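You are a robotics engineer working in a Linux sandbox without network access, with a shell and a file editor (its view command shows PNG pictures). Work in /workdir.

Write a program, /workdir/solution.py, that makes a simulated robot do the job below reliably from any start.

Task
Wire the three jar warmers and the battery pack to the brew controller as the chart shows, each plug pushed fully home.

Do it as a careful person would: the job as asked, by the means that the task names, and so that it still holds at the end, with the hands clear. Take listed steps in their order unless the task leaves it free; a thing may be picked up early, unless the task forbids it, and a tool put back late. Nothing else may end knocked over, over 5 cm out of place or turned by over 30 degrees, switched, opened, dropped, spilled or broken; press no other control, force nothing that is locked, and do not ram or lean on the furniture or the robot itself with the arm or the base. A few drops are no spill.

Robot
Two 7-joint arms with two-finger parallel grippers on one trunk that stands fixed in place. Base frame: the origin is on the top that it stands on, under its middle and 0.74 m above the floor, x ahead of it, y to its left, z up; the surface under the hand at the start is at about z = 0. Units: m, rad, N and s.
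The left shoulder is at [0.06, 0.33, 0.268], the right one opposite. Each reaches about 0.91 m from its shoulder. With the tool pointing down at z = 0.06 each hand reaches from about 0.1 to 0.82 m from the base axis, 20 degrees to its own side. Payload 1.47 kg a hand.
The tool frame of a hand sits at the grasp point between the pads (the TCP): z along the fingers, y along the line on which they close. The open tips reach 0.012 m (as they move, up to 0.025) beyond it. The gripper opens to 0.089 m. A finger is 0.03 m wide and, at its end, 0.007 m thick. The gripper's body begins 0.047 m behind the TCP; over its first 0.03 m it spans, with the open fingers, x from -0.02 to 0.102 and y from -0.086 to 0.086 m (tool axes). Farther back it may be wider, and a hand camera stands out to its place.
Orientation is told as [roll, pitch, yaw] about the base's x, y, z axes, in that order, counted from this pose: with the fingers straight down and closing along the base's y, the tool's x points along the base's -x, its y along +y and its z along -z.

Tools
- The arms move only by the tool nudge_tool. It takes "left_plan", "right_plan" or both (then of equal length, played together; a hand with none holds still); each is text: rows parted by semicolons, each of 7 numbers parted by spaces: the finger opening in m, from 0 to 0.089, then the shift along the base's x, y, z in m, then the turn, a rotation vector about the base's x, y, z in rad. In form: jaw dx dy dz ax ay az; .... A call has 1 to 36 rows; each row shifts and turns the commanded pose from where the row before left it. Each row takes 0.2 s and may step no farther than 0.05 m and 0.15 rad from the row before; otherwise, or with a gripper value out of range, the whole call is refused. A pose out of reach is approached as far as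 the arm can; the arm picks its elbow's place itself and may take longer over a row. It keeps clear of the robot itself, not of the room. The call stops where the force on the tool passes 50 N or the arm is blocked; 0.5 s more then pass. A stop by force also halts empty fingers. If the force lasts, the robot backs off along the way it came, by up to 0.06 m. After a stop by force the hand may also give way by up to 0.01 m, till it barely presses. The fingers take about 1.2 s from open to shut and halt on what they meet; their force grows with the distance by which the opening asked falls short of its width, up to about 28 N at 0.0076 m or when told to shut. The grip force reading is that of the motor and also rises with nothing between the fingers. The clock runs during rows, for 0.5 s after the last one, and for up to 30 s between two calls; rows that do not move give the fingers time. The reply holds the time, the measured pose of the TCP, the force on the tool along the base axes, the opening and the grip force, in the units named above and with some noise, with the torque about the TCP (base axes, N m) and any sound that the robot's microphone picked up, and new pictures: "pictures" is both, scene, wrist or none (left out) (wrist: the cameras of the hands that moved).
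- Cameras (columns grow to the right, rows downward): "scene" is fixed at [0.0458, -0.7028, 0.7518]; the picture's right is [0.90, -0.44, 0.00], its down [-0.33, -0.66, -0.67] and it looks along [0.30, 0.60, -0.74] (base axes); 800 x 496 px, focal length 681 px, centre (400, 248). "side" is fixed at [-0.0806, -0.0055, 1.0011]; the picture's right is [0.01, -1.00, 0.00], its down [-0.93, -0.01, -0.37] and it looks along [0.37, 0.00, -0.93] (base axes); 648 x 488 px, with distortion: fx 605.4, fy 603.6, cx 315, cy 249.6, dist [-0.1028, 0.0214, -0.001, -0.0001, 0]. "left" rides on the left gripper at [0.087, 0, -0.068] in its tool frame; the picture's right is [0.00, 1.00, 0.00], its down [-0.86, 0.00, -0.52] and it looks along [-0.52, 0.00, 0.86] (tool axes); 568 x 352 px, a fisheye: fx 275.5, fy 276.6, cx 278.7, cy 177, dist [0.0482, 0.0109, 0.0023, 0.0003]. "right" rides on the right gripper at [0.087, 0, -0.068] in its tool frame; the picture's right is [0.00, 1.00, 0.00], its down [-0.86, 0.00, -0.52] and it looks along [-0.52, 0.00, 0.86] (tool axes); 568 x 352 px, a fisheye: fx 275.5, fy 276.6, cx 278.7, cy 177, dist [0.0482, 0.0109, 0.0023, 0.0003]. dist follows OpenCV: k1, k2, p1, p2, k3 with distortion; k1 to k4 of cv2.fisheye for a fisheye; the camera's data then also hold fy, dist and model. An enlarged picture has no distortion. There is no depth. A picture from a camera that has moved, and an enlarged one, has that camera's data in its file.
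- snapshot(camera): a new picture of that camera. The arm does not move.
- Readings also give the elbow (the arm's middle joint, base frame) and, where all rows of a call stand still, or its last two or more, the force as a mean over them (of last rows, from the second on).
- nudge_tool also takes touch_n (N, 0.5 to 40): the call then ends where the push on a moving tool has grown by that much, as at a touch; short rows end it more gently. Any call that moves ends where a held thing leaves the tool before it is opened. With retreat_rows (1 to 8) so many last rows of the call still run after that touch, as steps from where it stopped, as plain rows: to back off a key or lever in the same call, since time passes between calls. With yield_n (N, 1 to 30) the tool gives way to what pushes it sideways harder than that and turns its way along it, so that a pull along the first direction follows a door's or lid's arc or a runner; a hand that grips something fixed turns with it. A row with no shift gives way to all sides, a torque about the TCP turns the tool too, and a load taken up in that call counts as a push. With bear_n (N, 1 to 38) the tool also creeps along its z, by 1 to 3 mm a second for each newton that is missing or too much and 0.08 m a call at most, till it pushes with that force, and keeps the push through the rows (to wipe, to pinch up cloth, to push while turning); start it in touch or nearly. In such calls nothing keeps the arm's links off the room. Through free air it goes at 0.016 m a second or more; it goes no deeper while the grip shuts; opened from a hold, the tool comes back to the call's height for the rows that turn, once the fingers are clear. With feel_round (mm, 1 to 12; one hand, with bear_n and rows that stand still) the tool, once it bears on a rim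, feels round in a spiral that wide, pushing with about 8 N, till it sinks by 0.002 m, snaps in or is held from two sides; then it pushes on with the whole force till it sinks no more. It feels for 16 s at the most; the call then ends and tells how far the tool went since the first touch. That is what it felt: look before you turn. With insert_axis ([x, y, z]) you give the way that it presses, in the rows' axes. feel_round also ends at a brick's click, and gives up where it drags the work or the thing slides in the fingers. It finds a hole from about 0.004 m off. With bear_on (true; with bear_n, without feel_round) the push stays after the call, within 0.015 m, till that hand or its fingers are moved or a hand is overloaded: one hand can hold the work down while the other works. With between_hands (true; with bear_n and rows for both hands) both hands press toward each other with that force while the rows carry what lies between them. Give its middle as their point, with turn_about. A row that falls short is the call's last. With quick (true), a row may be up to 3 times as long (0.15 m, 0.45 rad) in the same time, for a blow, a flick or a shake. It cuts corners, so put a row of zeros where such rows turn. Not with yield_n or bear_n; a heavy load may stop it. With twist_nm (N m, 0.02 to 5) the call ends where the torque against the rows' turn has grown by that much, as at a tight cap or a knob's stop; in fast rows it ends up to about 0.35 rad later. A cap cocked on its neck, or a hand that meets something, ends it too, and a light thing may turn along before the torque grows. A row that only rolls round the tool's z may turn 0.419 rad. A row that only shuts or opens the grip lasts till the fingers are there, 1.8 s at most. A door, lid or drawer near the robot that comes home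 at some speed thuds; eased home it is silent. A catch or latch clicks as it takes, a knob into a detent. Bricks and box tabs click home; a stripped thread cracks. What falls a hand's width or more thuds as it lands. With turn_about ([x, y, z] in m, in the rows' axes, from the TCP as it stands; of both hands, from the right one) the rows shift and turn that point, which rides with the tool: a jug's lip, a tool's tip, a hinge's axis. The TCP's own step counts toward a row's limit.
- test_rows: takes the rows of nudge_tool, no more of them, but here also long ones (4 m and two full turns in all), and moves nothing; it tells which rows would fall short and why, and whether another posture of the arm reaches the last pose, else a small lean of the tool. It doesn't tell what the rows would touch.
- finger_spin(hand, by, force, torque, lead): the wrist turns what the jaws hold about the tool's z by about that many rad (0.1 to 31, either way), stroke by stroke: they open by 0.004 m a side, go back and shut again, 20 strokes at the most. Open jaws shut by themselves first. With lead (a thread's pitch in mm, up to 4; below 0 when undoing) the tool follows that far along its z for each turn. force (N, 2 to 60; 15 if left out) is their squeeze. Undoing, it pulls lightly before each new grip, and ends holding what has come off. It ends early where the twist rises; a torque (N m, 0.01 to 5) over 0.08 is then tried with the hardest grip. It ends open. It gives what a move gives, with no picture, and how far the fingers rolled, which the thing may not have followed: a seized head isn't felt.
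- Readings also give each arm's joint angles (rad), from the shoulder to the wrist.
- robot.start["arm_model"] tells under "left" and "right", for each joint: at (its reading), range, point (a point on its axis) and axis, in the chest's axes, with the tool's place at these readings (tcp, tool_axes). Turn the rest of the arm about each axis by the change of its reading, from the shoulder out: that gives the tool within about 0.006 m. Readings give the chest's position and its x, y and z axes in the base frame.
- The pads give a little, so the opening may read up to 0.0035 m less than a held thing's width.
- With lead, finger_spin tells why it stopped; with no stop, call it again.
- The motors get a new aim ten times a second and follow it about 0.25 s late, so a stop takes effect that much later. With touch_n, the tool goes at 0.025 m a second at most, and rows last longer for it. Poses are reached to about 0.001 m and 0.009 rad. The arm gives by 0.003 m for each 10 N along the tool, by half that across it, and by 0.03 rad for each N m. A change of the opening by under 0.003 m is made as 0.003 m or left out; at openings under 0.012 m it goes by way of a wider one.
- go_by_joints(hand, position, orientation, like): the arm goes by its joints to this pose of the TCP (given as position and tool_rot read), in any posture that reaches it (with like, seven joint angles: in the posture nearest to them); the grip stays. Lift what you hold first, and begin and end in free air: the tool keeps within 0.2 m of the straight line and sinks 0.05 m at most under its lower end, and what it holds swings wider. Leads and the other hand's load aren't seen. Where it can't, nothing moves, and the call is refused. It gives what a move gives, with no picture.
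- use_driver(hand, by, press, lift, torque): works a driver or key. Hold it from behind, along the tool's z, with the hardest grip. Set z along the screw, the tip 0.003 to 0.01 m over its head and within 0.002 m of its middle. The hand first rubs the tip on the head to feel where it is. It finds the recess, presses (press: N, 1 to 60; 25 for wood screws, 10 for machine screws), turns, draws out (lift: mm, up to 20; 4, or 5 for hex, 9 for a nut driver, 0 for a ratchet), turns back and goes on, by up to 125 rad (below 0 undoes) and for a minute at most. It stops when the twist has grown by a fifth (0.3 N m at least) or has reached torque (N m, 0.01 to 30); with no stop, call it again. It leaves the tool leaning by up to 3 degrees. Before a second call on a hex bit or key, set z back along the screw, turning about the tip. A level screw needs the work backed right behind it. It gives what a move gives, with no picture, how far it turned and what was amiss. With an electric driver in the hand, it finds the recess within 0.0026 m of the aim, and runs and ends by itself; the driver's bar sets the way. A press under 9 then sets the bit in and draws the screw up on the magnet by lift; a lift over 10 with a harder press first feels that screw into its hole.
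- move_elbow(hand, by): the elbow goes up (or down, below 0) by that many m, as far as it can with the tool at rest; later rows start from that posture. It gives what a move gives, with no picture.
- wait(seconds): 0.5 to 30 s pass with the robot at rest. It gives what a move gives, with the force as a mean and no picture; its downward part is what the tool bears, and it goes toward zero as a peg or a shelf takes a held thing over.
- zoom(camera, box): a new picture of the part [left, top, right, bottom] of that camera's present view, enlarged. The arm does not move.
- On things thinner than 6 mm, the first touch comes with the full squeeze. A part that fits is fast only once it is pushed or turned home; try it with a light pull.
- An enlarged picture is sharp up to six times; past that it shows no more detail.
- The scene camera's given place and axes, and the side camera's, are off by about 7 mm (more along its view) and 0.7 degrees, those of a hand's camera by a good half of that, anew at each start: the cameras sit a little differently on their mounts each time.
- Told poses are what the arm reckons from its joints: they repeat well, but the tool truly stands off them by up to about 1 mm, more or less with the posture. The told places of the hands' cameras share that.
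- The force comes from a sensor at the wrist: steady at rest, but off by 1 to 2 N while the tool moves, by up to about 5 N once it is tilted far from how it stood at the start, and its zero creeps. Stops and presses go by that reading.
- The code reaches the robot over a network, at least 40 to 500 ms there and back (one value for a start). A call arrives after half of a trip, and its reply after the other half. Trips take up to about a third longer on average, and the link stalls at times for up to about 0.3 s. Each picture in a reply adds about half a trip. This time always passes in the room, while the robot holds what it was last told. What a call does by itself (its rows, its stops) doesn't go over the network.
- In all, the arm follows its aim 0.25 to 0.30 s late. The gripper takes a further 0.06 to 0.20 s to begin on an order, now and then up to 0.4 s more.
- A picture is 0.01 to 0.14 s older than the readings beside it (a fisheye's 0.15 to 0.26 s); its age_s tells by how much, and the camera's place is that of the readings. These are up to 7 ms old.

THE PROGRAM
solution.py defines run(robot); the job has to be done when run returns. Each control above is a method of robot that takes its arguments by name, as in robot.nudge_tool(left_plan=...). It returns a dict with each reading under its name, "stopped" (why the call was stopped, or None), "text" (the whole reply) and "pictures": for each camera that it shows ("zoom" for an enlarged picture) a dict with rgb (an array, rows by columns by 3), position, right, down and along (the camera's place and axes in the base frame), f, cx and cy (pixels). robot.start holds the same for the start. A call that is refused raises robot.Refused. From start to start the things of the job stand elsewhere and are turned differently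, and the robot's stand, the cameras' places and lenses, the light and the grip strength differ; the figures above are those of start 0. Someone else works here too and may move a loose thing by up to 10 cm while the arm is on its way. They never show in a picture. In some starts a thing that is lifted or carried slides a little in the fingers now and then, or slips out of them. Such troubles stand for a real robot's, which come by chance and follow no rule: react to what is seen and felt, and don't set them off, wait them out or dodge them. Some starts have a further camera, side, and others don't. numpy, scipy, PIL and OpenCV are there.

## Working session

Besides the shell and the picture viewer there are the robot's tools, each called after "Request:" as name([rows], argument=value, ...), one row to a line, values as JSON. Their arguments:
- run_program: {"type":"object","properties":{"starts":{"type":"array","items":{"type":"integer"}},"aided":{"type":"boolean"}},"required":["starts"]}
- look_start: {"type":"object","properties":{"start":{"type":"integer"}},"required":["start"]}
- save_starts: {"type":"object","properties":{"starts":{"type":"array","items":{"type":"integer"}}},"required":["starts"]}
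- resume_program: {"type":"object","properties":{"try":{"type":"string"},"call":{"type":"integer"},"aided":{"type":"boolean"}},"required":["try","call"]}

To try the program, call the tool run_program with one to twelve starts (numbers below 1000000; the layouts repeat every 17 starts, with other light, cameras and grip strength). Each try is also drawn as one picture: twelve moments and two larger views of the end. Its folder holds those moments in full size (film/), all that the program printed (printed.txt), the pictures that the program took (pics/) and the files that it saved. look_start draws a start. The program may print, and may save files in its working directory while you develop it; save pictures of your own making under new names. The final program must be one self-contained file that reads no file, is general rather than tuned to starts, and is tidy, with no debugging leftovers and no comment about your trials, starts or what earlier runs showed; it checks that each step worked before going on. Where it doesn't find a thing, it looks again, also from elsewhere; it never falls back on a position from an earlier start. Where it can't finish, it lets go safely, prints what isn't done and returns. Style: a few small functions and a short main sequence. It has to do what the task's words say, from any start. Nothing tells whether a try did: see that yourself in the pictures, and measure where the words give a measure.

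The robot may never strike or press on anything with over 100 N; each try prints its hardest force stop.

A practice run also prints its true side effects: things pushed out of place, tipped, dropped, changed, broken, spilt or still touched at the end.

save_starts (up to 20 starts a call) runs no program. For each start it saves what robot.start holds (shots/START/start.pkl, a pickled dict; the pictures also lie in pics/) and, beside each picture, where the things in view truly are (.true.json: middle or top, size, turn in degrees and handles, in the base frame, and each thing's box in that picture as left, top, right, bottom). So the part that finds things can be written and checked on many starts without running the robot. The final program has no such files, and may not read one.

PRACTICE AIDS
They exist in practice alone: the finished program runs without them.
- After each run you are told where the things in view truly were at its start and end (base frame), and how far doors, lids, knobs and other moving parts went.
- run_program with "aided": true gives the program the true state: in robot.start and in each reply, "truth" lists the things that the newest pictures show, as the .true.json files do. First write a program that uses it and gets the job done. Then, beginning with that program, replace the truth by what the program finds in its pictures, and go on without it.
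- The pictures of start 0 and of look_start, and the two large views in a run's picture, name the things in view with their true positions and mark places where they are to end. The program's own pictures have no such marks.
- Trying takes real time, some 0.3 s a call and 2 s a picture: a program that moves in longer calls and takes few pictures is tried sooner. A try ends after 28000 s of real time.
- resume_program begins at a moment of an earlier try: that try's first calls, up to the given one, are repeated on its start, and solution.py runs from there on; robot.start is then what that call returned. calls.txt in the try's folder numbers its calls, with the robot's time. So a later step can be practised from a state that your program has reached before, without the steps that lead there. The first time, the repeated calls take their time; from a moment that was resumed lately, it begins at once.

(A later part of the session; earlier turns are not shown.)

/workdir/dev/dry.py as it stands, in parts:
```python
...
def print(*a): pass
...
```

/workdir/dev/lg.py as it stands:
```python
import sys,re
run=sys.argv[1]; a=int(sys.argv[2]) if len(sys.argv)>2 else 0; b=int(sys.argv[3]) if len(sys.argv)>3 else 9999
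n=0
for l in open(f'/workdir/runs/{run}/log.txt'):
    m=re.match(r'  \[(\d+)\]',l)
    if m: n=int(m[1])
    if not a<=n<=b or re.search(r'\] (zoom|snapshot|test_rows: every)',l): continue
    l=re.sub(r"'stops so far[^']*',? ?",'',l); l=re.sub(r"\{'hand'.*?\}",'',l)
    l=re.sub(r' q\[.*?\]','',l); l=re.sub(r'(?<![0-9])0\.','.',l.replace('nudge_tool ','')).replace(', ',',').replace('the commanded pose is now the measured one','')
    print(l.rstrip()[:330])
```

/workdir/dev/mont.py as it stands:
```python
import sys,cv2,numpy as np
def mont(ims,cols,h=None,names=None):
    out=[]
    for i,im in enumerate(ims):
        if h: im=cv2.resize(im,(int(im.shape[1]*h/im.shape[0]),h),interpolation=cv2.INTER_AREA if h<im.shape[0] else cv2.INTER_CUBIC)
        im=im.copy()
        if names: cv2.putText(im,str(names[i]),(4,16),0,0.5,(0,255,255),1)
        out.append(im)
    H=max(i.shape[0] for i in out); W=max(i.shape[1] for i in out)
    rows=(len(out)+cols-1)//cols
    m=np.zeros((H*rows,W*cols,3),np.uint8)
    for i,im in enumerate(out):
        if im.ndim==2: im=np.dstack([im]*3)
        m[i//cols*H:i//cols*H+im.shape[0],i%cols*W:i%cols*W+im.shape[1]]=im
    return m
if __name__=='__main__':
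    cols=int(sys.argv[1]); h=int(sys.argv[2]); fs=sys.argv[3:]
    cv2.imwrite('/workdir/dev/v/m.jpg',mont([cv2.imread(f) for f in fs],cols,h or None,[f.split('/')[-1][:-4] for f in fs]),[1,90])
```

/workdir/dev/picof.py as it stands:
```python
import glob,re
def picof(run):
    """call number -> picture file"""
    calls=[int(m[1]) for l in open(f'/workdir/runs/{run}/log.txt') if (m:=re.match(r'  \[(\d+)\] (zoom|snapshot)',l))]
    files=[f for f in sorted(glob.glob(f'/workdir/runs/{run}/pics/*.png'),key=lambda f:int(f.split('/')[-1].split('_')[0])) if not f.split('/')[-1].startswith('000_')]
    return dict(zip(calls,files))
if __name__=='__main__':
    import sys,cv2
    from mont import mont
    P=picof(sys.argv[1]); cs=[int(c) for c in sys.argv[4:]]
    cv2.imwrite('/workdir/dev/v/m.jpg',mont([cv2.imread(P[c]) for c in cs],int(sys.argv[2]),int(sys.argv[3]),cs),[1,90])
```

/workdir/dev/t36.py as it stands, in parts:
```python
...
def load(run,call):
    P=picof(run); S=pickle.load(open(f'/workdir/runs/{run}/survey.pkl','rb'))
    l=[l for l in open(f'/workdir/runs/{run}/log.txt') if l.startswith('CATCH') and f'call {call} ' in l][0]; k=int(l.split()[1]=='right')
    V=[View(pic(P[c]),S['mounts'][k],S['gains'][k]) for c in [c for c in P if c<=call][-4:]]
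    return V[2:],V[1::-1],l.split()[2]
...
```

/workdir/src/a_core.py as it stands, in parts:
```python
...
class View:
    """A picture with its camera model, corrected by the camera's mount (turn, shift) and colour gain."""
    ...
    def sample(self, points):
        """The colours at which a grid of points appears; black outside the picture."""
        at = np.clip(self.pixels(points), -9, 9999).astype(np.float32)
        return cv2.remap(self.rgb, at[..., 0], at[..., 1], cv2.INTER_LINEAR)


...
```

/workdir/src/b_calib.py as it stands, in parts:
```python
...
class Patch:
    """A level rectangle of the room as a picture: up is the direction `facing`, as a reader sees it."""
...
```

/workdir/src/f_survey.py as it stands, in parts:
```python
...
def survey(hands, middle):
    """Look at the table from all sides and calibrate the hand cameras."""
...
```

View /workdir/dev/v/m.jpg

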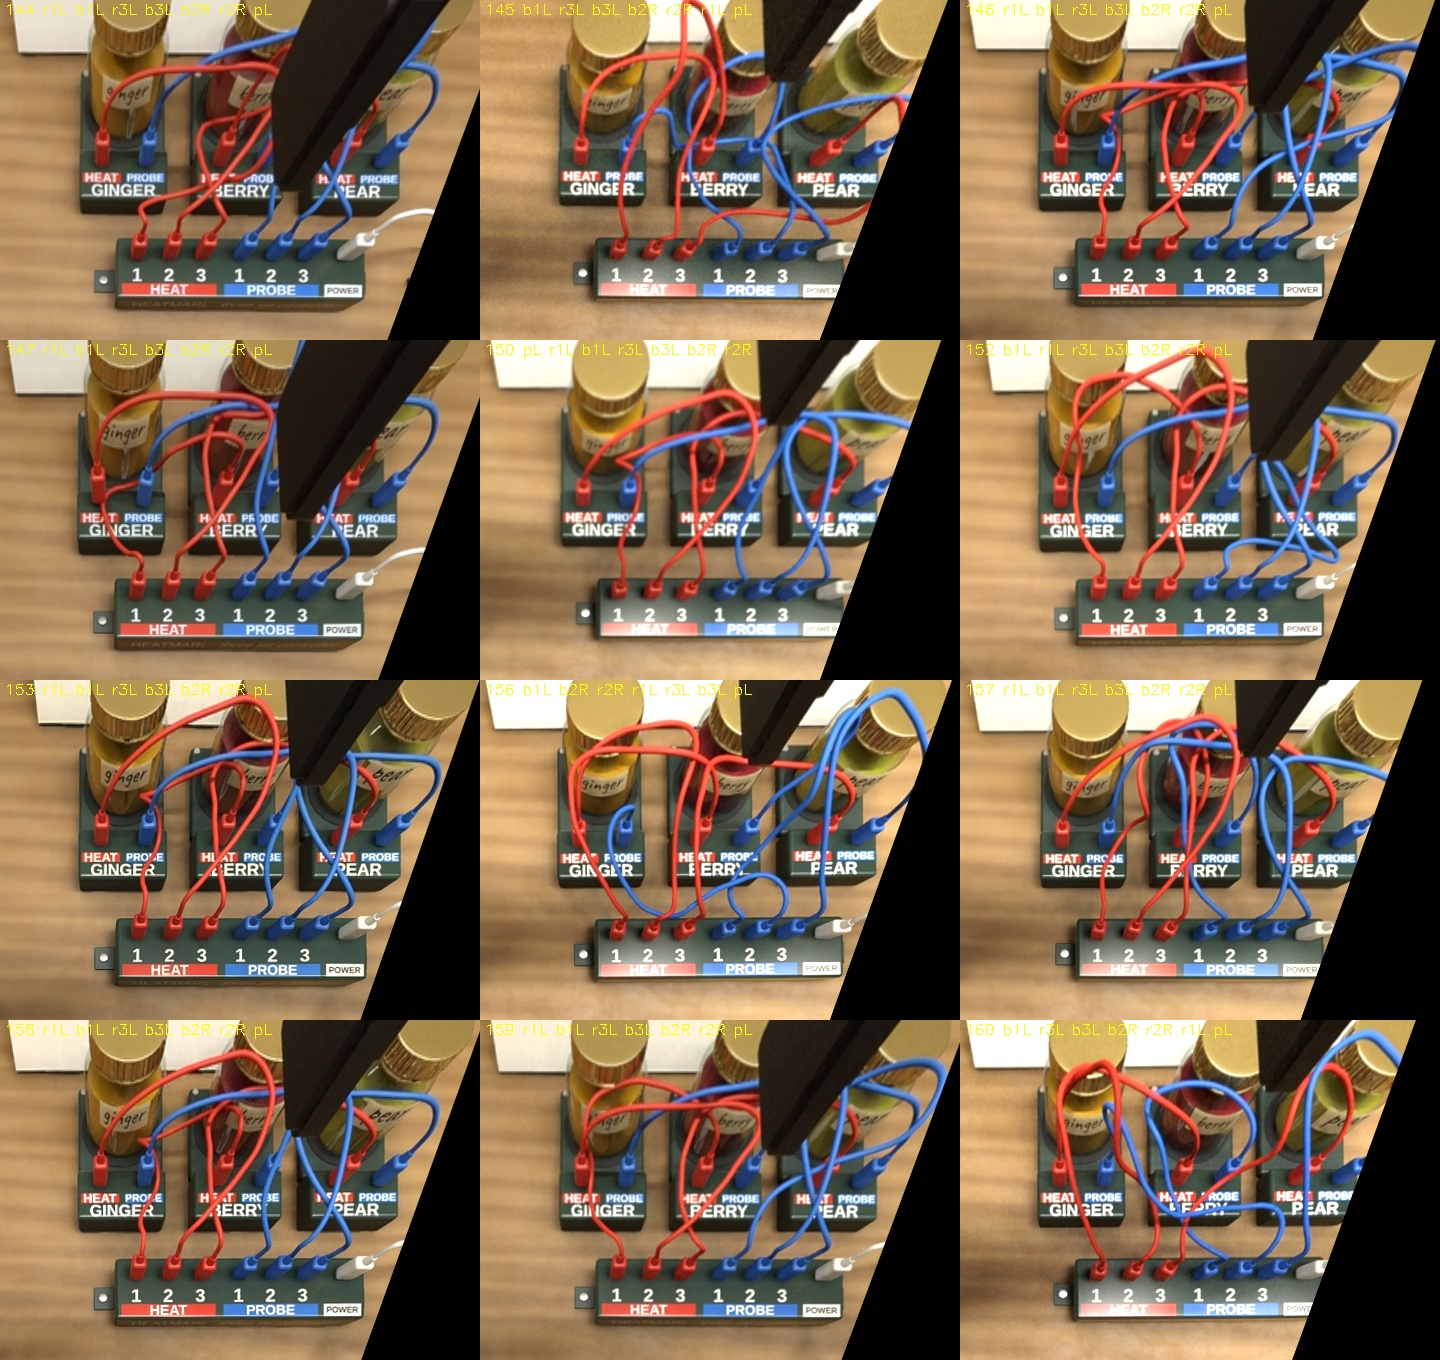

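```bash
cd /workdir/dev; python t26.py 1,2,4,5 036_start147 036_start159 036_start146 036_start158 036_start144 036_start153; cp v/m.jpg v/m1.jpg; grep "PICK" ../runs/036_start147/log.txt | cut -c1-200;  grep "PICK" ../runs/036_start159/log.txt | cut -c1-200; python lg.py 036_start160 408 416 | cut -c1-260; cat t30.py; cat t31.py
```

```text
PICK left red [0.2926 0.158  0.0272] [0.     0.0499 1.4704] 0.283 0.143 False [ 0.6708  0.5835 -0.0036]
PICK left blue [0.3881 0.1272 0.0305] [-0.0002  0.4499  1.5805] 0.34 0.061 False [-0.3778  0.6031 -0.0014]
PICK left red [0.4193 0.1268 0.0305] [-0.0005  0.4499  1.5713] 0.372 0.041 False [-0.6149  0.073   0.0004]
PICK left blue [0.49   0.127  0.0305] [-0.0004  0.4498  1.5776] 0.44 0.027 False [-0.8007  0.458   0.0003]
PICK right blue [ 0.5186 -0.3449  0.0305] [ 0.      0.4499 -1.7108] 0.46 0.038 False [-0.6113  0.235   0.0012]
PICK right red [ 0.4318 -0.3078  0.0305] [ 0.0003  0.4499 -1.5939] 0.379 0.025 False [-0.1301  0.1978  0.0007]
PICK right white [ 0.3999 -0.3249  0.0305] [ 0.      0.45   -1.5652] 0.356 0.052 False [-0.5281 -0.3902 -0.0053]
PICK left red [0.4087 0.2244 0.0305] [0.     0.4499 1.5736] 0.349 0.028 False [0.3845 1.3758 0.0004]
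PICK left blue [0.3207 0.2498 0.0272] [0.0001 0.05   1.6568] 0.268 0.053 False [-0.3259 -0.2791 -0.0053]
PICK left red [0.1782 0.1715 0.0301] [ 0.     -0.35    1.5344] 0.27 0.041 False [ 0.9181 -0.4381 -0.002 ]
PICK left blue [0.4405 0.2243 0.0305] [0.0001 0.4499 1.5621] 0.382 0.024 False [0.4633 0.9351 0.0003]
PICK right blue [ 0.4763 -0.2493  0.0305] [-0.      0.4499 -1.7629] 0.397 0.035 False [ 0.1224  1.9004 -0.0005]
PICK right red [ 0.3805 -0.2239  0.0305] [-0.      0.4499 -1.5742] 0.32 0.034 False [-0.3439  1.79   -0.0022]
PICK right white [ 0.3453 -0.2372  0.0305] [-0.      0.45   -1.4479] 0.299 0.063 False [-0.2074 -0.0391 -0.007 ]
  [408] t=899.9 L p[.1776,.146,.1004] r[.003,-.351,1.553] f[-.3,-.3,.9] m[.0,-.02,.01] w.026/.0
  [409] t=901.6 L p[.1767,.1467,.046] r[.0,-.349,1.548] f[-.5,-.3,.7] m[.0,-.06,.0] w.026/.1
  [410] t=903.3 L p[.1774,.1463,.0303] r[.0,-.349,1.557] f[-.4,-.2,.7] m[-.01,-.05,.0] w.026/.0 {'touch_n': 8}
  [411] t=904.9 L p[.1774,.1463,.0303] r[.0,-.349,1.557] f[-.3,-.1,.6] m[-.01,-.05,.0] w.0131/28.0
  [412] t=907.2 L p[.1777,.1469,.1101] r[.0,-.348,1.557] f[-.3,-.5,.3] m[.03,-.03,.0] w.0131/27.9
  [413] t=912.1 L p[.2401,.147,.4999] r[.0,-.347,1.555] f[-.2,-.3,.2] m[.01,-.03,.0] w.0131/27.5  ['heard: thud']
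WIRE blue lead 2 [('right',0,0),('left',0,0)] picker left call 413
  [414] t=917.0 L p[.3297,.014,.6655] r[.0,1.045,1.571] f[-.2,.0,.1] m[.06,.0,.04] w.0131/27.4
  [415] t=925.0 R p[.2701,-.042,.3426] r[-.002,-.421,.597] f[.8,-.7,-1.0] m[.11,.06,.07] w.0887/.0
  [416] t=926.1 R p[.2701,-.0421,.3426] r[-.002,-.421,.597] f[.8,-.7,-1.0] m[.1,.06,.07] w.0887/.1
import sys,re,json,pickle
from off import *
from picof import picof
for d in sorted(glob.glob('/workdir/runs/03[25]*')):
    run=d.split('/')[-1]; P=picof(run); S=pickle.load(open(d+'/survey.pkl','rb')); ds=[Device(f,*x) for f,x in zip((CONTROLLER,BATTERY,WARMER,WARMER,WARMER),S['devices'])]
    out=[]
    for l in open(d+'/log.txt'):
        if m:=re.match(r'  \[(\d+)\]',l): n=int(m[1])
        if l.startswith('PICK'):
            w=l.split(); v=[float(x) for x in re.findall(r'-?\d+\.\d*(?:e[-+]?\d+)?',l)]; side=1 if w[1]=='left' else -1; col=w[2]; k=(1-side)//2
            c=[c for c in P if c<=n][-3+k]; pc=json.load(open(P[c][:-4]+'.json')); pc['rgb']=cv2.imread(P[c])[...,::-1]
            pl=[p for p,_ in lying_plugs(View(pc,S['mounts'][k],S['gains'][k]),col,ds)]
            pl.sort(key=lambda p:np.linalg.norm(p.along(-0.014)[:2]-v[:2])); ty=attitude(v[3:6])[:,1]
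            off_=(pl[1].front-pl[0].front)@ty if len(pl)>1 and np.linalg.norm(pl[1].front-pl[0].front)<0.06 else 0
            leg='good' if off_*side<0 else 'bad' if off_*side>0 else '?'
        if m:=re.match(r"WIRE (\w)\w+ lead (\d?).*?\('(\w).*picker (\w)",l): out.append(f'{m[1]}{m[2]}{m[3].upper()}{m[4]}:{leg}')
    print(run[-3:],' '.join(out[:8]))
import sys,re,json,pickle
from off import *
from picof import picof
rows=[]
for run in sys.argv[2:]:
    P=picof(run); S=pickle.load(open(f'/workdir/runs/{run}/survey.pkl','rb'))
    W=[(int(m[3]),m[1][0]+m[2]) for l in open(f'/workdir/runs/{run}/log.txt') if (m:=re.match(r'WIRE (\w+) lead (\d?).* call (\d+)',l))]
    row=[]
    for j in map(int,sys.argv[1].split(',')):
        j=min(j,len(W)-1); c=[c for c in P if c<W[j][0]][-2]
        d=json.load(open(P[c][:-4]+'.json')); d['rgb']=cv2.imread(P[c])[...,::-1]
        v=View(d,S['mounts'][1],S['gains'][1]); o=S['devices'][0][0]
        p=Patch(o+[0.085,-0.01,0.0],0,0.22,0.34,0.001); im=np.uint8(np.clip(v.sample(p.points)*1.2,0,255))[...,::-1].copy()
        cv2.putText(im,f'{run[-3:]} after {W[j-1][1]}',(4,14),0,0.5,(0,255,255),1); row.append(im)
    rows.append(np.hstack(row))
cv2.imwrite('/workdir/dev/v/m.jpg',np.vstack(rows))
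```

View /workdir/dev/v/m1.jpg

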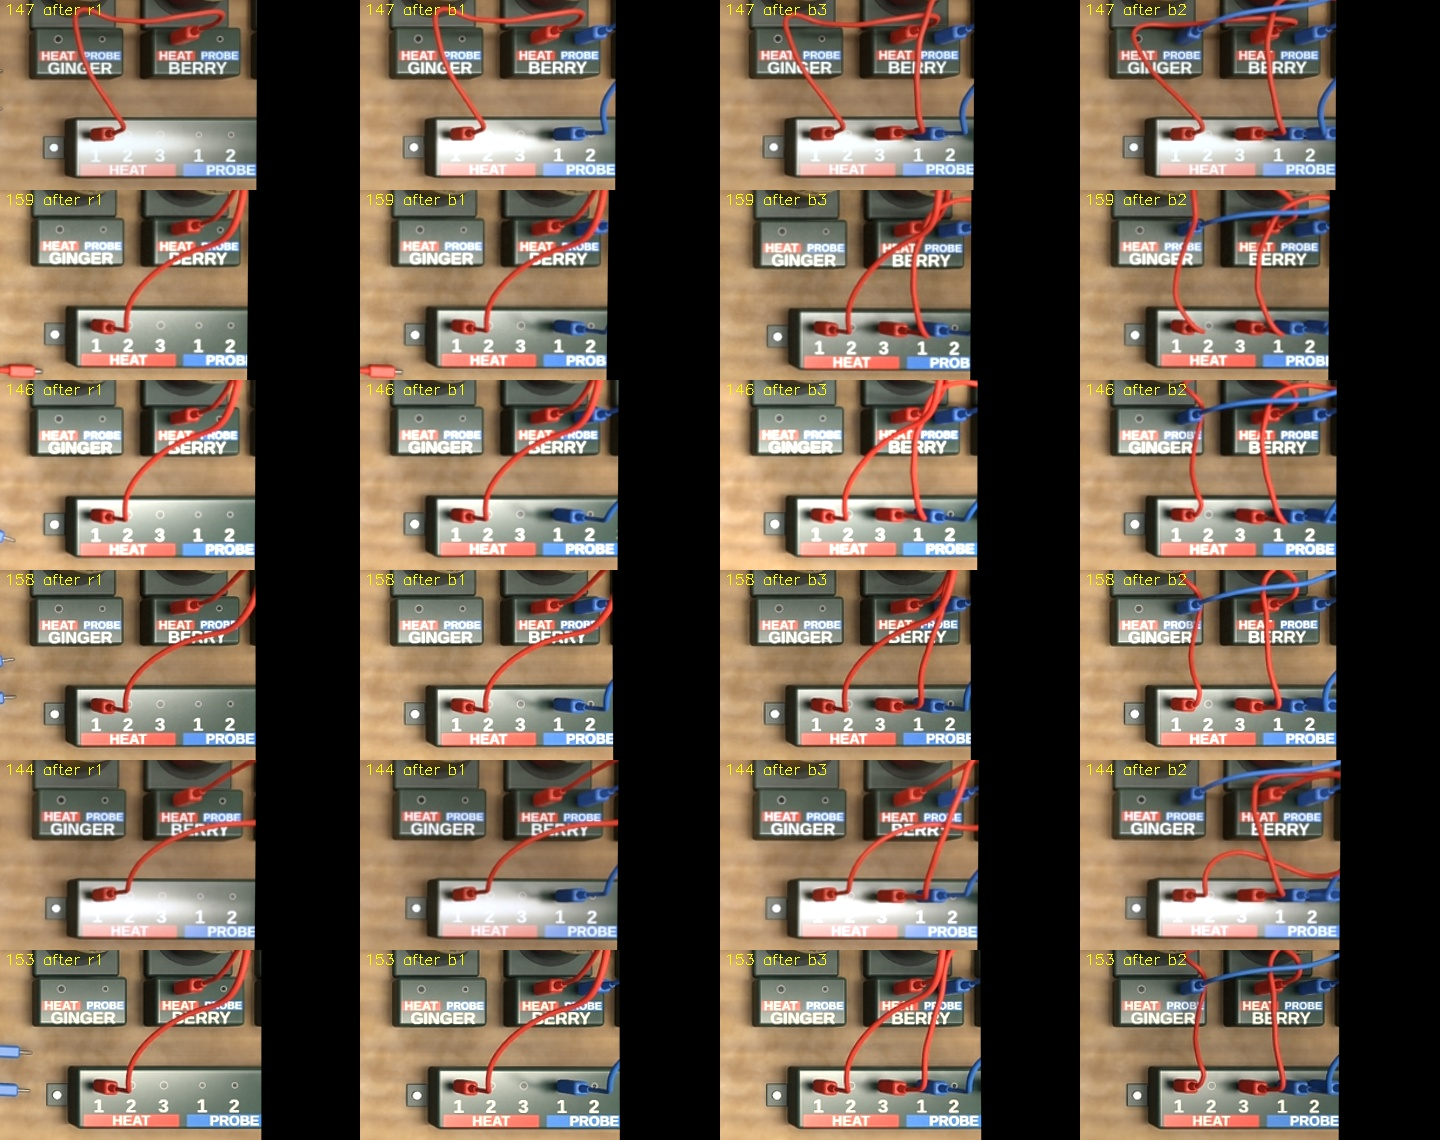

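```bash
cd /workdir/dev; cat > t44.py <<'E'
import sys,re,json,pickle
from off import *
from picof import picof
ims=[]
for run in sys.argv[1:]:
    P=picof(run); S=pickle.load(open(f'/workdir/runs/{run}/survey.pkl','rb')); row=[]
    L=max(S['devices'][2:],key=lambda d:d[0][1])[2]['red',0]
    for j,c in enumerate([c for c in P if '_zoom' in P[c]][-4:]):
        d=json.load(open(P[c][:-4]+'.json')); d['rgb']=cv2.imread(P[c])[...,::-1]
        v=View(d,S['mounts'][j%2],S['gains'][j%2])
        p=Patch(L+[0.005,-0.012,0.0],0,0.08,0.09,0.0003); im=np.uint8(np.clip(v.sample(p.points)*1.3,0,255))[...,::-1].copy()
        cv2.putText(im,f'{run[-3:]}',(4,14),0,0.5,(0,255,255),1); row.append(im)
    ims.append(np.hstack(row))
cv2.imwrite('/workdir/dev/v/m.jpg',np.vstack(ims))
E
python t44.py 036_start147 036_start159 036_start146 036_start158; ls ../runs/036_start159 ../runs/036_start159/film; python pl.py 036_start159 ' r r ' | cut -c1-300
```

```text
../runs/036_start159:
calls.txt
film
film.png
log.txt
pics
printed.txt
solution.py
survey.pkl

../runs/036_start159/film:
00_0s.png
01_56s.png
02_117s.png
03_179s.png
04_288s.png
05_453s.png
06_698s.png
07_911s.png
08_1127s.png
09_1316s.png
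10_1621s.png
11_1924s.png
== 6_start159 14 ok
110 r r None L(-28,0)-1.5 T-4.1 -4.1/1 -4.0/5 -4.9/10m.09 -6.0/12 -6.3/15 -8.8/16 -10.1/16s -10.9/21s -10.9/23s -11.0/24s -11.0/26sm.13 E.07 OK None
348 r r None L(-28,-0)-1.1 T-5.8 -5.8/-2m-.13 -5.8/5m-.15 -6.4/9m-.09 -9.3/7sm-.15 -10.5/11s -10.5/19sm.15 -10.4/23sm.19 -10.5/25sm.21 -10.5/26sm.18 E-.09 OK None
667 r r None L(-28,0)-.7 T-.9 F(-1.0,1.7,-5.6) -5.6/-0 -5.5/4m-.11 -5.6/10m-.12 -5.7/15m-.10 -5.9/17 -6.6/20 -9.1/20sm-.14 -9.2/24s -9.4/25sm-.11 E.05 OK None
```

View /workdir/dev/v/m.jpg

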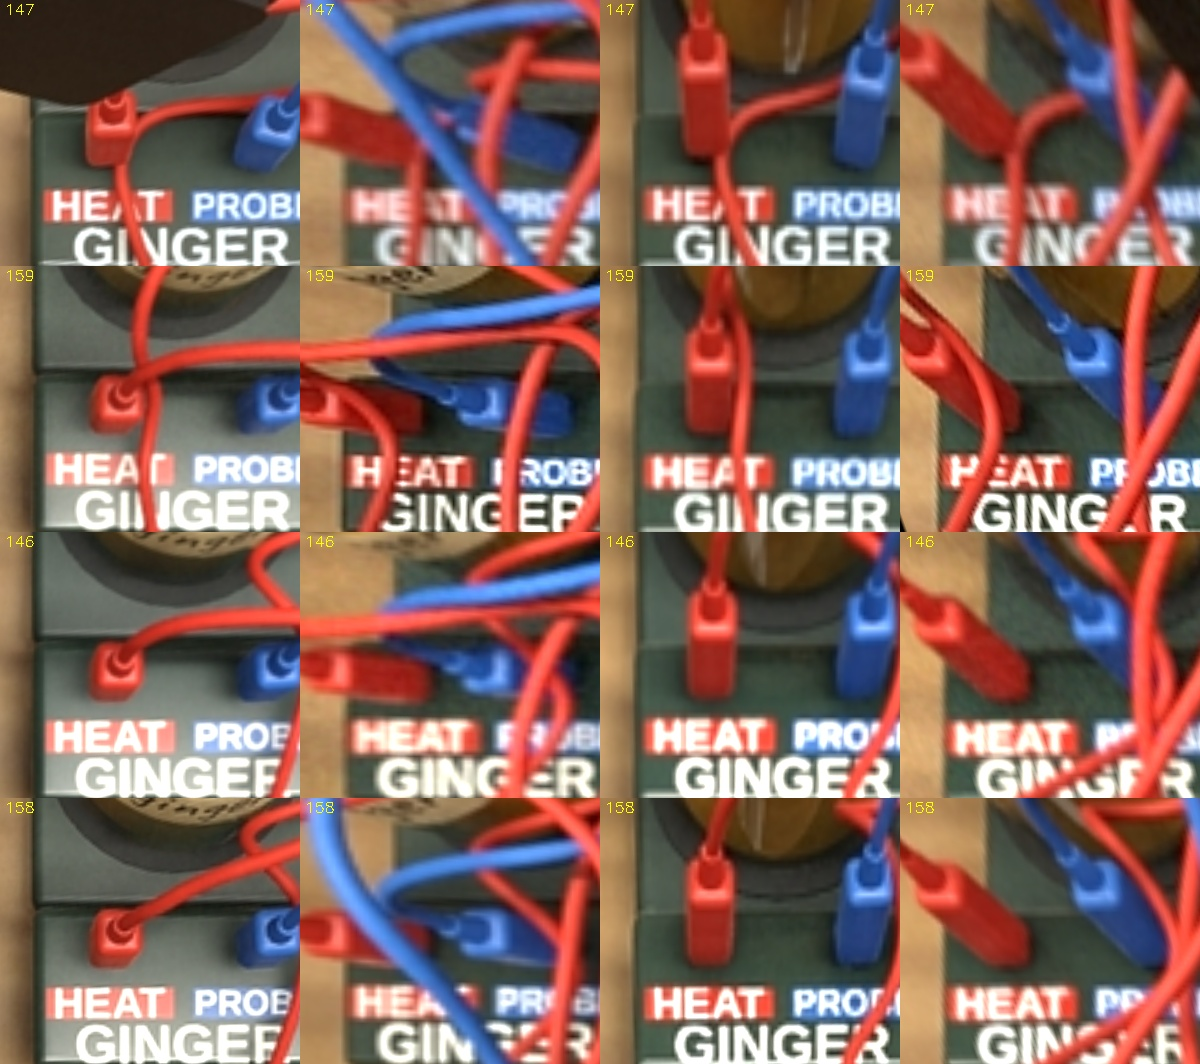

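```bash
cd /workdir/dev; python pl.py 036_start147 ' OK ' | cut -c1-260; cat > t45.py <<'E'
import sys,re,glob
import numpy as np
def nums(s): return [float(x) for x in re.findall(r'-?\d+\.\d*(?:e[-+]?\d+)?',s)]
for d in sorted(glob.glob('/workdir/runs/'+sys.argv[1]+'*')):
    out=[]
    for l in open(d+'/log.txt'):
        if l.startswith('GRIP hover'): w=l.split(); name=w[2][0]+w[3][0]; P=[]
        elif l.startswith('  level'): lev=nums(l)[2]*1000
        elif l.startswith('  pushed'): v=nums(l); P.append((v[2]*1000,v[5],'True' in l))
        elif l.startswith('  ran on'): ran=float(l.split()[-1])
        elif l.startswith('  eased'): e=float(l.split()[-1]); z=nums(l)[2]*1000
        elif l.startswith(('GRIP pressed','GRIP jammed')):
            s=[i for i,p in enumerate(P) if p[2]]
            fb=P[s[0]-1][1] if s and s[0] else np.nan; fa=P[s[0]][1] if s else np.nan
            out.append(f"{name}{'' if 'pressed' in l else '!'} {lev-z:.1f}/{ran:.1f}/{fb:.0f}>{fa:.0f}")
    print(d[-3:],' | '.join(out))
E
python t45.py 036
```

```text
== 6_start147 14 ok
80 l r None L(-27,0)1.6 T-2.3 -2.3/-0 -2.3/5 -2.6/9 -3.6/12 -5.8/11 -7.7/12s -7.7/17s -7.8/22sm-.10 -7.7/24s -7.8/26sm-.10 E.02 OK None
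115 r r None L(-27,0)-.1 T-3.3 -3.3/-2 -3.3/5 -3.7/10 -4.5/13 -5.1/17m.10 -7.8/13 -9.4/17s -9.4/21sm-.10 -9.4/26s E-.00 OK None
199 l b None L(-27,0).3 T-1.0 F(-.4,.8,-8.8) -8.8/1 -8.8/5 -8.8/11 -9.3/13 -12.4/11s -13.8/13s -13.7/17s -13.8/23sm-.10 -13.8/24s -13.8/24sm-.10 -13.8/26sm-.10 E.03 OK None
237 r b None L(-27,1)-.9 T-8.9 -8.9/-1 -8.9/3 -9.7/12 -10.1/14 -12.5/14 -14.7/14s -14.9/21sm-.23 -14.9/25sm-.17 -14.9/27sm-.15 E-.02 OK None
320 l r None L(-27,-1)-.3 T-.4 F(-1.0,1.4,-5.6) -5.5/0 -5.4/6 -5.4/9 -5.5/12 -5.8/16 -9.4/13s -9.9/15s -9.9/18s -9.9/24s -9.9/24sm.15 -10.0/26sm.11 E.02 OK None
358 r r None L(-26,0).6 T-2.8 -2.8/-3 -2.8/8 -4.1/13 -4.7/16 -6.9/15 -8.8/15s -8.8/26s E.01 OK None
436 l b None L(-27,-0).8 T.1 F(.5,1.6,-10.5) -10.7/-0m-.35 -10.5/-0 -10.5/3 -10.5/6 -10.5/9 -12.8/11s -12.8/13s -12.9/16s -12.9/20sm-.10 -12.8/22sm-.09 -13.0/24sm-.11 -13.0/24sm-.09 -13.0/26sm-.11 E-.05 OK None
476 r b None L(-27,1)-.2 T-10.0 -10.0/-1 -9.9/7 -11.7/8 -13.2/8s -14.3/14sm.11 -14.2/20sm.12 -14.2/26sm.20 E-.04 OK None
555 r b None L(-27,0)-.5 T-1.0 F(-1.2,-.9,-9.9) -9.9/1 -9.9/8 -10.0/13 -10.7/16 -14.0/12s -14.6/18s -14.6/22sm.12 -14.6/25sm.16 -14.7/26sm.21 E.06 OK None
591 l b None L(-27,-0).5 T-.8 F(1.9,.1,-6.9) -6.6/0m-.50 -6.7/4m-.09 -6.7/10m-.10 -7.6/12 -8.3/13 -9.2/16 -11.7/17m-.12 -13.0/17s -12.9/22s -13.0/23s -12.9/26s E-.05 OK None
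1211 r r None L(-27,-1).8 T-2.0 -2.0/-0 -2.1/5 -2.6/8 -3.2/12 -3.9/16 -4.5/19 -5.5/21 -5.9/24 -7.3/27s E.05 OK None
1248 l r None L(-27,-0)2.6 T-1.7 -1.7/-2 -1.7/3 -1.8/9 -2.7/11 -4.8/12 -6.5/12s -6.6/19s -6.6/22s -6.6/26s E.01 OK None
1382 l w None L(-20,13)1.0 T-.6 F(.1,1.4,-2.8) -3.0/0 -3.0/1 -3.0/6 -3.1/12 -3.5/14 -3.6/18 -6.8/14s -7.7/17s -7.7/23s -7.8/24s -7.7/25s E-.06 OK None
1420 r w None L(-27,-0)-.7 T-1.0 F(-1.5,1.3,-5.7) -5.9/-0 -5.8/6 -5.8/12 -8.6/13s -8.9/19sm.10 -9.2/25sm.20 E-.08 OK None
144 lr 9.4/2.5/10>10 | rr 9.4/4.5/19>16 | lb 14.2/2.4/14>14 | rb 14.7/1.7/6>14 | lr 9.6/2.6/12>12 | rr 9.4/4.1/18>14 | lb 14.0/4.2/22>17 | rb 14.1/3.0/12>12 | rb 14.2/4.1/21>18 | lb 14.2/3.9/21>17 | rr 9.3/inf/nan>0 | lr 9.4/4.0/12>9 | lw 8.6/3.4/16>14 | rw 8.8/2.4/15>17
145 lb 13.9/1.9/13>15 | rb 13.9/2.5/12>12 | lr 9.4/1.8/8>10 | rr 9.5/inf/nan>1 | lb 14.3/4.6/17>16 | rb 13.9/5.7/26>15 | rb 14.1/2.7/9>9 | lb 13.6/3.0/10>10 | rr 9.6/inf/nan>1 | lr 9.6/inf/nan>1 | lr! 7.9/0.4/nan>nan | lr! 7.9/0.4/nan>nan | lr 9.6/2.1/16>16 | rr 9.3/2.7/14>14 | lw 8.7/inf/nan>0 | rw! 7.6/0.6/nan>nan | rw 8.8/1.8/17>20
146 lr 9.3/3.3/8>8 | rr 9.5/2.6/11>12 | lb 14.2/4.0/18>15 | rb 13.9/1.7/14>16 | lr 9.7/3.6/20>17 | rr 9.3/3.5/15>14 | lb 14.0/4.4/20>16 | rb 13.8/1.5/15>18 | rb 14.0/2.6/15>17 | lb 13.9/3.6/19>16 | rr 9.6/1.5/17>18 | lr 9.5/4.1/20>17 | lw 9.1/4.2/16>11 | rw 8.6/4.1/23>17
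147 lr 9.4/2.0/11>12 | rr 9.3/1.6/13>17 | lb 14.1/4.5/13>11 | rb 14.0/2.3/14>14 | lr 9.6/4.2/16>13 | rr 9.4/1.9/15>15 | lb 13.8/2.4/9>11 | rb 14.1/2.5/8>8 | rb 14.1/4.0/16>12 | lb 13.5/1.2/17>17 | rr! 7.7/0.4/nan>nan | rr! 7.8/0.1/nan>nan | rr! 6.5/0.2/nan>nan | rr! 7.4/0.1/nan>nan | rr! 8.6/0.1/38>34 | rr! 9.2/0.2/37>36 | rr! 7.8/0.1/nan>nan | rr! 7.5/0.1/nan>nan | rr! 10.1/0.5/nan>nan | rr! 6.8/-0.0/nan>nan | rr! 7.6/0.1/nan>nan | rr! 7.3/0.2/nan>nan | rr! 7.7/0.4/26>26 | rr! 7.6/0.2/nan>nan | rr! 8.1/0.5/29>31 | rr! 7.6/0.1/34>34 | rr 8.1/1.5/24>27 | lr 9.2/1.7/12>12 | lw 8.8/4.2/18>14 | rw 8.6/3.4/12>13
150 lw 9.1/3.7/21>18 | rw 8.8/1.3/17>22 | lr 9.4/inf/nan>0 | rr 9.0/1.3/14>19 | lb 13.8/3.9/19>15 | rb 13.9/4.5/14>10 | lr 9.6/4.1/12>11 | rr 9.4/1.5/7>13 | lb 14.0/3.1/12>11 | rb 13.7/2.4/17>17 | rb 13.9/1.9/16>16 | lb 13.5/3.9/18>15 | rr 9.2/1.8/27>30 | lr! 8.9/0.7/24>27 | lr 9.1/4.1/19>15
152 lb 14.0/4.0/17>12 | rb 14.1/3.8/16>13 | lr 9.5/3.8/9>8 | rr 9.6/4.8/16>14 | lr 9.4/1.8/15>16 | rr 9.4/3.8/15>12 | lb 14.0/inf/nan>1 | rb 13.9/4.2/21>15 | rb 14.2/2.4/17>19 | lb 13.9/4.4/18>15 | rr 9.7/1.7/12>13 | lr 9.4/3.4/8>8 | lw 8.9/3.7/14>11 | rw 8.7/1.6/7>11
153 lr 9.7/2.3/13>13 | rr 9.5/4.4/21>16 | lb 13.9/4.2/21>15 | rb 13.9/2.2/8>9 | lr 9.3/4.0/20>16 | rr 9.6/2.6/9>10 | lb 14.2/4.4/19>16 | rb 14.0/3.3/8>8 | rb 13.7/4.0/17>16 | lb 14.2/4.4/20>15 | rr 9.5/4.0/9>8 | lr 9.5/2.7/12>12 | lw 9.1/4.4/10>10 | rw 8.5/3.1/25>21
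156 lb 13.9/2.0/13>14 | rb 13.9/2.5/11>11 | rb 13.9/3.9/24>19 | lb 14.2/4.2/15>13 | rr 9.3/1.3/15>17 | lr 9.3/3.8/20>15 | lr 9.7/2.4/11>15 | rr 9.2/2.6/5>10 | lr 9.4/4.0/20>16 | rr 9.5/2.5/14>14 | lb 14.1/inf/nan>1 | rb 14.1/2.7/11>11 | lw 9.2/4.3/24>18 | rw 9.0/3.2/13>14
157 lr 9.5/4.2/19>14 | rr 9.0/1.8/15>17 | lb 13.7/3.9/21>18 | rb 14.0/2.0/14>17 | lr 9.1/4.0/12>10 | rr 9.4/2.9/16>16 | lb 14.0/2.2/13>16 | rb 13.8/1.6/15>18 | rb 14.0/1.7/16>19 | lb 14.0/1.6/19>21 | rr 9.7/2.1/16>17 | lr 8.7/1.3/23>24 | lw 8.4/4.3/21>14 | rw 8.9/1.7/13>16
158 lr 9.0/inf/nan>2 | rr 9.3/1.8/12>14 | lb 13.9/4.3/22>15 | rb 14.0/3.6/9>9 | lr 9.5/3.6/13>13 | rr 9.4/4.4/18>16 | lb 13.8/4.2/13>11 | rb 14.0/4.1/10>8 | rb 14.0/2.8/10>11 | lb 13.7/3.8/20>16 | rr 9.5/2.2/16>16 | lr 9.5/2.5/16>16 | lw 9.0/3.7/17>11 | rw 8.7/2.5/16>18
159 lr 9.2/3.9/10>8 | rr 9.4/2.2/16>16 | lb 13.8/1.9/14>14 | rb 14.0/3.0/15>15 | lr 9.7/3.8/16>14 | rr 9.5/4.1/9>7 | lb 14.1/2.1/8>8 | rb 14.2/2.4/13>13 | rb 14.2/4.0/11>9 | lb 13.9/1.4/14>16 | rr 8.7/2.9/20>20 | lr 9.6/4.3/18>14 | lw 9.4/4.4/17>12 | rw 8.4/4.0/14>12
160 lb 14.0/3.5/15>15 | rb 13.8/3.7/20>14 | lr 9.5/2.7/11>11 | rr 9.3/3.8/19>16 | lb 14.0/3.5/12>12 | rb 14.3/4.4/19>16 | rb 14.5/3.9/22>18 | lb 13.6/2.2/17>18 | rr 9.7/2.4/10>10 | lr 9.7/3.8/9>9 | lr 9.5/4.1/17>14 | rr 9.4/3.9/20>17 | lw 9.1/3.9/23>19 | rw 9.2/2.9/16>16
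```

```bash
cd /workdir; for r in runs/02[46]_* runs/03[256]_*; do t=$(grep "TROUBLE" $r/log.txt | sed 's/TROUBLE2\? //; s/ [0-9]*$//; s/(.*)//' | sort | uniq -c | awk '{$1=$1};1' | tr '\n' ';'); [ -n "$t" ] && echo "${r:5}: $t" | cut -c1-330; done; grep -l "left the tool" runs/0*/log.txt
```

```text
024_start20: 1 a plug would not go home;3 the hanging plug is turned away;1 the lead has to be taken up anew;1 the right hand fell short of its goal;
024_start24: 1 a plug slipped out of the left hand;4 a plug would not go home;10 no white lead was found within reach;4 the hanging plug was not seen clearly;3 the lead has to be taken up anew;1 the left hand fell short of its goal;3 the right hand missed a white plug;
024_start26: 1 a lead lay close to the shoulder and was moved out;2 a plug would not go home;7 no blue lead was found within reach;5 no white lead was found within reach;2 the hanging plug is turned away;1 the lead has to be taken up anew;1 the left hand fell short of its goal;
024_start28: 5 a plug would not go home;3 the hanging plug is turned away;1 the lead has to be taken up anew;
024_start31: 2 a plug would not go home;13 no blue lead was found within reach;1 the right hand fell short of its goal;
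024_start33: 1 a lead is in at one end only;2 a plug would not go home;7 the left hand missed a red plug;
024_start36: 1 a plug slipped out of the left hand;2 a plug would not go home;7 no white lead was found within reach;1 row 10 steps farther than a row can; nothing moved;1 row 6 steps farther than a row can; nothing moved;1 the fingers met something on the way down;9 the hanging plug is turned away;3 the lead has to be taken up 
024_start38: 1 a plug would not go home;1 the right hand missed a white plug;
026_start24: 1 the lead has to be taken up anew;6 the left hand fell short of its goal;
026_start26: 1 a lead lay close to the shoulder and was moved out;1 no blue lead was found within reach;
026_start31: 1 a plug would not go home;
026_start38: 2 a plug would not go home;3 the left hand fell short of its goal;
032_start119: 1 the lead has moved;
032_start120: 1 a plug slipped out of the right hand;4 a plug would not go home;1 the cord has caught on a hand;11 the lead has moved;1 the lead has to be taken up anew;
032_start122: 1 a lead is in at one end only;1 the left hand fell short of its goal;8 the right hand fell short of its goal;
032_start124: 1 a plug would not go home;
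032_start126: 1 a plug would not go home;1 the left hand fell short of its goal;
035_start128: 1 a lead lay close to the shoulder and was moved out;12 no blue lead was found within reach;
035_start130: 1 a plug slipped out of the right hand;1 a plug would not go home;25 the hanging plug is turned away;7 the lead has to be taken up anew;5 the left hand fell short of its goal;6 the right hand fell short of its goal;
035_start133: 13 the left hand fell short of its goal;
035_start140: 1 a plug would not go home;
035_start143: 1 the fingers met something on the way down;
036_start145: 1 a lead lay close to the shoulder and was moved out;
036_start147: 2 a plug would not go home;
runs/018_start36/log.txt
runs/026_start31/log.txt
runs/032_start120/log.txt
```

```bash
cd /workdir; cat src/e_plugs.py; cat dev/state.py; cat dev/e18.py; cat dev/t43.py
```

```text
# ---------------------------------------------------------------- plugs

BODY = dict(red=(0.013, 0.013, 0.028), blue=(0.013, 0.013, 0.028), white=(0.018, 0.011, 0.027))
BLADE = (0.012, 0.0045, 0.009)
ROUNDING = 0.0025
ON_TABLE = np.array([0.01, 0.0003, 0.01, 0.01, 0.3, 0.01])
PIN = dict(red=0.009, blue=0.014, white=0.009)
EDGES = np.array([np.roll([a, b, t], k + 1) for k in range(3) for a in (-1, 1) for b in (-1, 1)
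                  for t in np.linspace(-0.99, 0.99, 9 if k == 2 else 4)])


@dataclass
class Plug:
    """A plug: the middle of its body's front, and its axes (across, through, toward the tip) as columns."""
    colour: str
    front: np.ndarray
    axes: np.ndarray

    def along(self, distance):
        return self.front + self.axes[:, 2] * distance

    def moved(self, change):
        """Shifted and turned about its middle, in its own axes."""
        axes = self.axes @ turn(change[3:])
        return Plug(self.colour, self.along(-0.014) + self.axes @ change[:3] + axes[:, 2] * 0.014, axes)

    def quarters(self):
        """For a plug in a tool's frame: 0 if the fingers are on its sides, 1 if on its faces."""
        return int(abs(self.axes[1, 1]) > 0.7)

    def carried(self, position, axes):
        """From a tool's frame into the base frame."""
        return Plug(self.colour, position + axes @ self.front, axes @ self.axes)

    def outline(self, view, with_blade):
        """Pixels of points that lie a little inside the plug's outline, how far inside, and which of them count."""
        found = []
        for size, middle, inset in ((BODY[self.colour], -0.5, ROUNDING), (BLADE, 0.5, 0.001))[:1 + with_blade]:
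            local = EDGES * (np.array(size) / 2 - inset) + UP * size[2] * middle
            sight = (view.origin - self.front) @ self.axes - local
            rim = ((sight * EDGES > 0) & (abs(EDGES) == 1)).sum(1) == 1
            aside = abs((local * unit(np.cross(sight, UP))).sum(1))
            if size is BLADE:
                rim &= EDGES[:, 2] > 0.7
            else:
                rim &= (EDGES[:, 2] > -1) | (aside > 0.0035)
                rim &= (EDGES[:, 2] < 1) | (aside > (0.006 if self.colour == "white" else 0.0025))
            found.append((view.pixels(self.front + local @ self.axes.T), np.where(rim, inset, np.nan)))
        return [np.concatenate(part) for part in zip(*found)]


def disc(size):
    return cv2.getStructuringElement(cv2.MORPH_ELLIPSE, (size, size))


def edge_distance(view, shape):
    """For each pixel, how far it lies outside the parts where shape is above 0, as an angle."""
    mask = np.uint8(cv2.resize(shape, None, fx=2, fy=2) > 0)
    outside, inside = (cv2.distanceTransform(m, cv2.DIST_L2, 5) for m in (1 - mask, mask))
    return cv2.resize(outside - inside + mask - 0.5, shape.shape[::-1], interpolation=cv2.INTER_AREA) / 2 / view.focal[0]


def fit_plug(views, shapes, guess, doubt, scales, rolls=(0,)):
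    """The plug pose whose outline fits the shapes in the views, and the share of the outline that does.

    doubt tells how far the guess may be off along and about each of its axes; the fit is refined through scales."""
    fields = [edge_distance(view, shape) * np.linalg.norm(guess.front - view.origin) for view, shape in zip(views, shapes)]

    def misses(change):
        found = []
        for view, field in zip(views, fields):
            at, inset = guess.moved(change).outline(view, guess.colour == "white" and len(views) > 1)
            found.append(map_coordinates(field, at.T[::-1], float, order=1, mode="nearest") + inset)
        return np.concatenate(found)

    def residuals(change, scale):
        miss = np.nan_to_num(misses(change)) / scale
        return np.append(np.sign(miss) * np.sqrt(np.log1p(miss ** 2)), change / doubt)

    fits = []
    for roll in rolls:
        change = np.array([0, 0, 0, 0, 0, roll], float)
        for scale in scales:
            result = least_squares(residuals, change, x_scale=[0.001] * 3 + [0.06] * 3, args=(scale,), max_nfev=25)
            change = result.x
        fits.append((result.cost, tuple(change)))
    change = np.array(min(fits)[1])
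    miss = misses(change)
    return guess.moved(change), np.mean(abs(miss[np.isfinite(miss)]) < scales[-1] + 0.0004)


def lying_plugs(view, colour, devices):
    """The plugs of a colour that lie on the table, each with whether its lead lies uncovered."""
    patch = Patch(np.array([0.33, view.origin[1], 0.007]), 0, 0.72, 0.7, 0.001)
    rgb, seen = view.sample(patch.points), unhidden(view, patch.points)
    for device in devices:
        lifted = patch.points + (view.origin - patch.points) * (device.origin[2] - 0.007) / (view.origin[2] - 0.007)
        seen &= device.outside(lifted, device.face.boxes[0]) > 2
    mask, wood = np.uint8((coloured(rgb, colour) > 0) & seen), coloured(rgb, "wood") > 0
    leads = cv2.connectedComponents(mask)[1]
    count, blobs = cv2.connectedComponents(cv2.morphologyEx(mask, cv2.MORPH_OPEN, disc(9)))
    found = []
    for k in range(1, count):
        blob = np.uint8(blobs == k)
        middle, size, angle = cv2.minAreaRect(cv2.findNonZero(blob))
        around = cv2.dilate(blob, disc(19)) > cv2.dilate(blob, disc(5))
        if not (9 < min(size) < 28 and 21 < max(size) < 55 and wood[around].mean() > 0.45):
            continue
        middle, way = patch.place(middle), heading(-np.radians(angle) - np.pi / 2 * (size[0] > size[1]))
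        lead = leads[blob > 0][0]
        offsets = patch.points[leads == lead] - middle
        cable = offsets[(np.linalg.norm(offsets, axis=1) < 0.05) & (abs(offsets @ np.cross(UP, way)) < 0.012)] @ way
        cable = cable[abs(cable) > 0.022]
        way *= -np.sign(cable.sum() or 1)
        front = middle * [1, 1, 0] + way * 0.013 + UP * BODY[colour][1] / 2
        guess = Plug(colour, front, np.column_stack([np.cross(UP, way), UP, way]))
        plug, fit = fit_plug([view], [coloured(view.rgb, colour)], guess, ON_TABLE, (0.003, 0.0018))
        if fit > 0.85 and len(cable) > 10:
            found.append((plug, lead))
    return [(plug, sum(other == lead for _, other in found) == 2) for plug, lead in found]


# ======== dev state helpers
def restore(robot, folder):
    S=_pk.load(open(f'/workdir/runs/{folder}/survey.pkl','rb'))
    if 'left' not in robot.start.get('pictures',{}) or 'right' not in robot.start['pictures']:
        robot.start=dict(robot.wait(seconds=0.5)); robot.start['pictures']={n:robot.snapshot(camera=n)['pictures'][n] for n in ('left','right')}
    hands=[Hand(robot,'left'),Hand(robot,'right')]
    hands[0].other,hands[1].other=hands[::-1]
    for h,m,g in zip(hands,S['mounts'],S['gains']): h.mount,h.gain=m,g
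    ds=[Device(f,*d) for f,d in zip((CONTROLLER,BATTERY,WARMER,WARMER,WARMER),S['devices'])]
    return hands,ds,S
def keep(name,obj): _pk.dump(obj,open(name+'.pkl','wb'))
def truth(robot,colour):
    return [(t['centre'],t.get('yaw'),t.get('tilt')) for t in getattr(robot,'truth',[]) if t['name']==colour+' plug' and t['centre'][2]>0.012]
_N=[0]
def _near(robot,colour,point):
    T=truth(robot,colour)
    if not T: return None
    c=min(T,key=lambda t:np.linalg.norm(np.array(t[0])-point))
    return np.round((np.array(c[0])-point)*1000,1).tolist(),c[1:]
def note_catch(catcher,plug,fit):
    print('CATCH',catcher.name,plug.colour,'call',catcher.robot.n,'fit %.2f'%fit,'front',plug.front,'way',plug.axes[:,2],'truth',_near(catcher.robot,plug.colour,plug.along(-0.014)))
def note_grip(hand,label,socket=None):
    plug=hand.held.carried(hand.position,attitude(hand.angles))
    hand.look(plug.along(-0.005),0.22)
    print('GRIP',label,hand.name,hand.held.colour,'call',hand.robot.n,'width',hand.width,'truth',_near(hand.robot,plug.colour,plug.along(-0.014)),'' if socket is None else ('front-socket',np.round((plug.front-socket)*1000,1).tolist()))
def dev_wires(ds):
    controller,battery,*warmers=ds
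    warmers=sorted(warmers,key=lambda w:-w.origin[1])
    wires=[Wire(f'{"LMR"[k]}-{c}{n}',c,(w.sockets[c,0],controller.sockets[c,n]),controller.facing) for k,(w,n) in enumerate(zip(warmers,(2,1,3))) for c in('red','blue')]
    return wires+[Wire('power','white',(controller.sockets['white',0],battery.sockets['white',0]),controller.facing)]
#
CASES=[ # left position, folder, done, wire, steps (hand, yaw), seated
 ((.3756,.0903),'032_start120',['M-red1','M-blue1','R-red3','R-blue3','L-blue2'],'L-red2',[(0,5),(1,0)],0),
 ((.3243,.0912),'032_start124',['M-red1','M-blue1','R-red3','R-blue3','L-blue2'],'L-red2',[(0,0),(1,0)],0),
 ((.3019,-.0283),'032_start122',['M-blue1','R-red3','R-blue3','L-blue2','L-red2'],'M-red1',[(0,0),(1,-5)],1)]
SHORT=1
def shot(room):
    r=room.hands[0].robot; c=View(r.snapshot(camera='scene')['pictures']['scene']); x,y=c.pixels(room.devices[0].spot(0,70)+UP*0.06)
    x,y=np.clip(x,130,670),np.clip(y,130,366); r.zoom(camera='scene',box=[int(x-130),int(y-130),int(x+130),int(y+130)])
def run(robot):
    p=np.array(robot.wait(seconds=0.5)['left_position'][:2])
    _,folder,names,name,how,seated=min(CASES,key=lambda c:np.linalg.norm(p-c[0]))
    hands,ds,S=restore(robot,folder); wires=dev_wires(ds); room=Room(hands,ds)
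    ranking=planner(hands,wires,room.posts+[BOOM_MARGIN])
    done=frozenset(w for w in wires if w.name in names); wire=[w for w in wires if w.name==name][0]
    room.posts+=[plug_post(s) for w in done for s in w.sockets]
    steps=[Step(wire.sockets[k],hands[h],np.radians(y),0) for k,(h,y) in enumerate(how)]
    for h in hands: h.held=plugging_grip(wire.colour); h.jaw=0
    if seated:
        global press_home
        real=press_home
        def press_home(room,step):
            return (step.hand.held,step.hand.position,step.hand.angles) if step is steps[0] and not seen and not seen.append(1) else real(room,step)
        seen=[]
    see_through(room,steps); done|={wire}; shot(room)
    if SHORT: return
    while len(done)<7: done|={persist(10,lay_wire,room,ranking(done))}
    print('STANDING',[w.name for w in persist(3,standing,room,done)]); shot(room)
from t36 import *
class H:
    def __init__(s,n,k,v): s.name,s.side,s.v=n,k,v
    def look(s): return s.v
for run in ['035_start128','035_start129','035_start130','035_start131','035_start132','035_start133','035_start137','035_start139','035_start140','035_start141','035_start142','035_start143','032_start117','032_start118','032_start119','032_start127','032_start121']:
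    P=picof(run); S=pickle.load(open(f'/workdir/runs/{run}/survey.pkl','rb')); ds=[Device(f,*x) for f,x in zip((CONTROLLER,BATTERY,WARMER,WARMER,WARMER),S['devices'])]
    c=sorted(P); posts=fixed_posts(ds[2:],View(pic(P[c[12]]),S['mounts'][0],S['gains'][0]))
    hands=[H(n,1-2*k,View(pic(P[c[13+k]]),S['mounts'][k],S['gains'][k])) for k,n in enumerate(('left','right'))]
    room=Room(hands,ds,posts); ch=np.array(posts[-210:]); out=[]
    for col in ('red','blue','white'):
        best={}
        for h in hands:
            ly=lying_plugs(h.v,col,ds)
            for m,_,p,t in pick_options(room,h,col,0):
                key=(h.name[0],round(p.front[0]*100),int(bend(p,ly))); best[key]=max(best.get(key,-99),m)
        out.append(col[0]+':'+' '.join(f"{k[0]}{k[1]}{'0+-'[k[2]]}{m:.1f}" for k,m in best.items()))
    print(int(run[-3:])%17,'chart %.2f..%.2f'%(ch[:,1].min(),ch[:,1].max()),' | '.join(out),flush=True)
```

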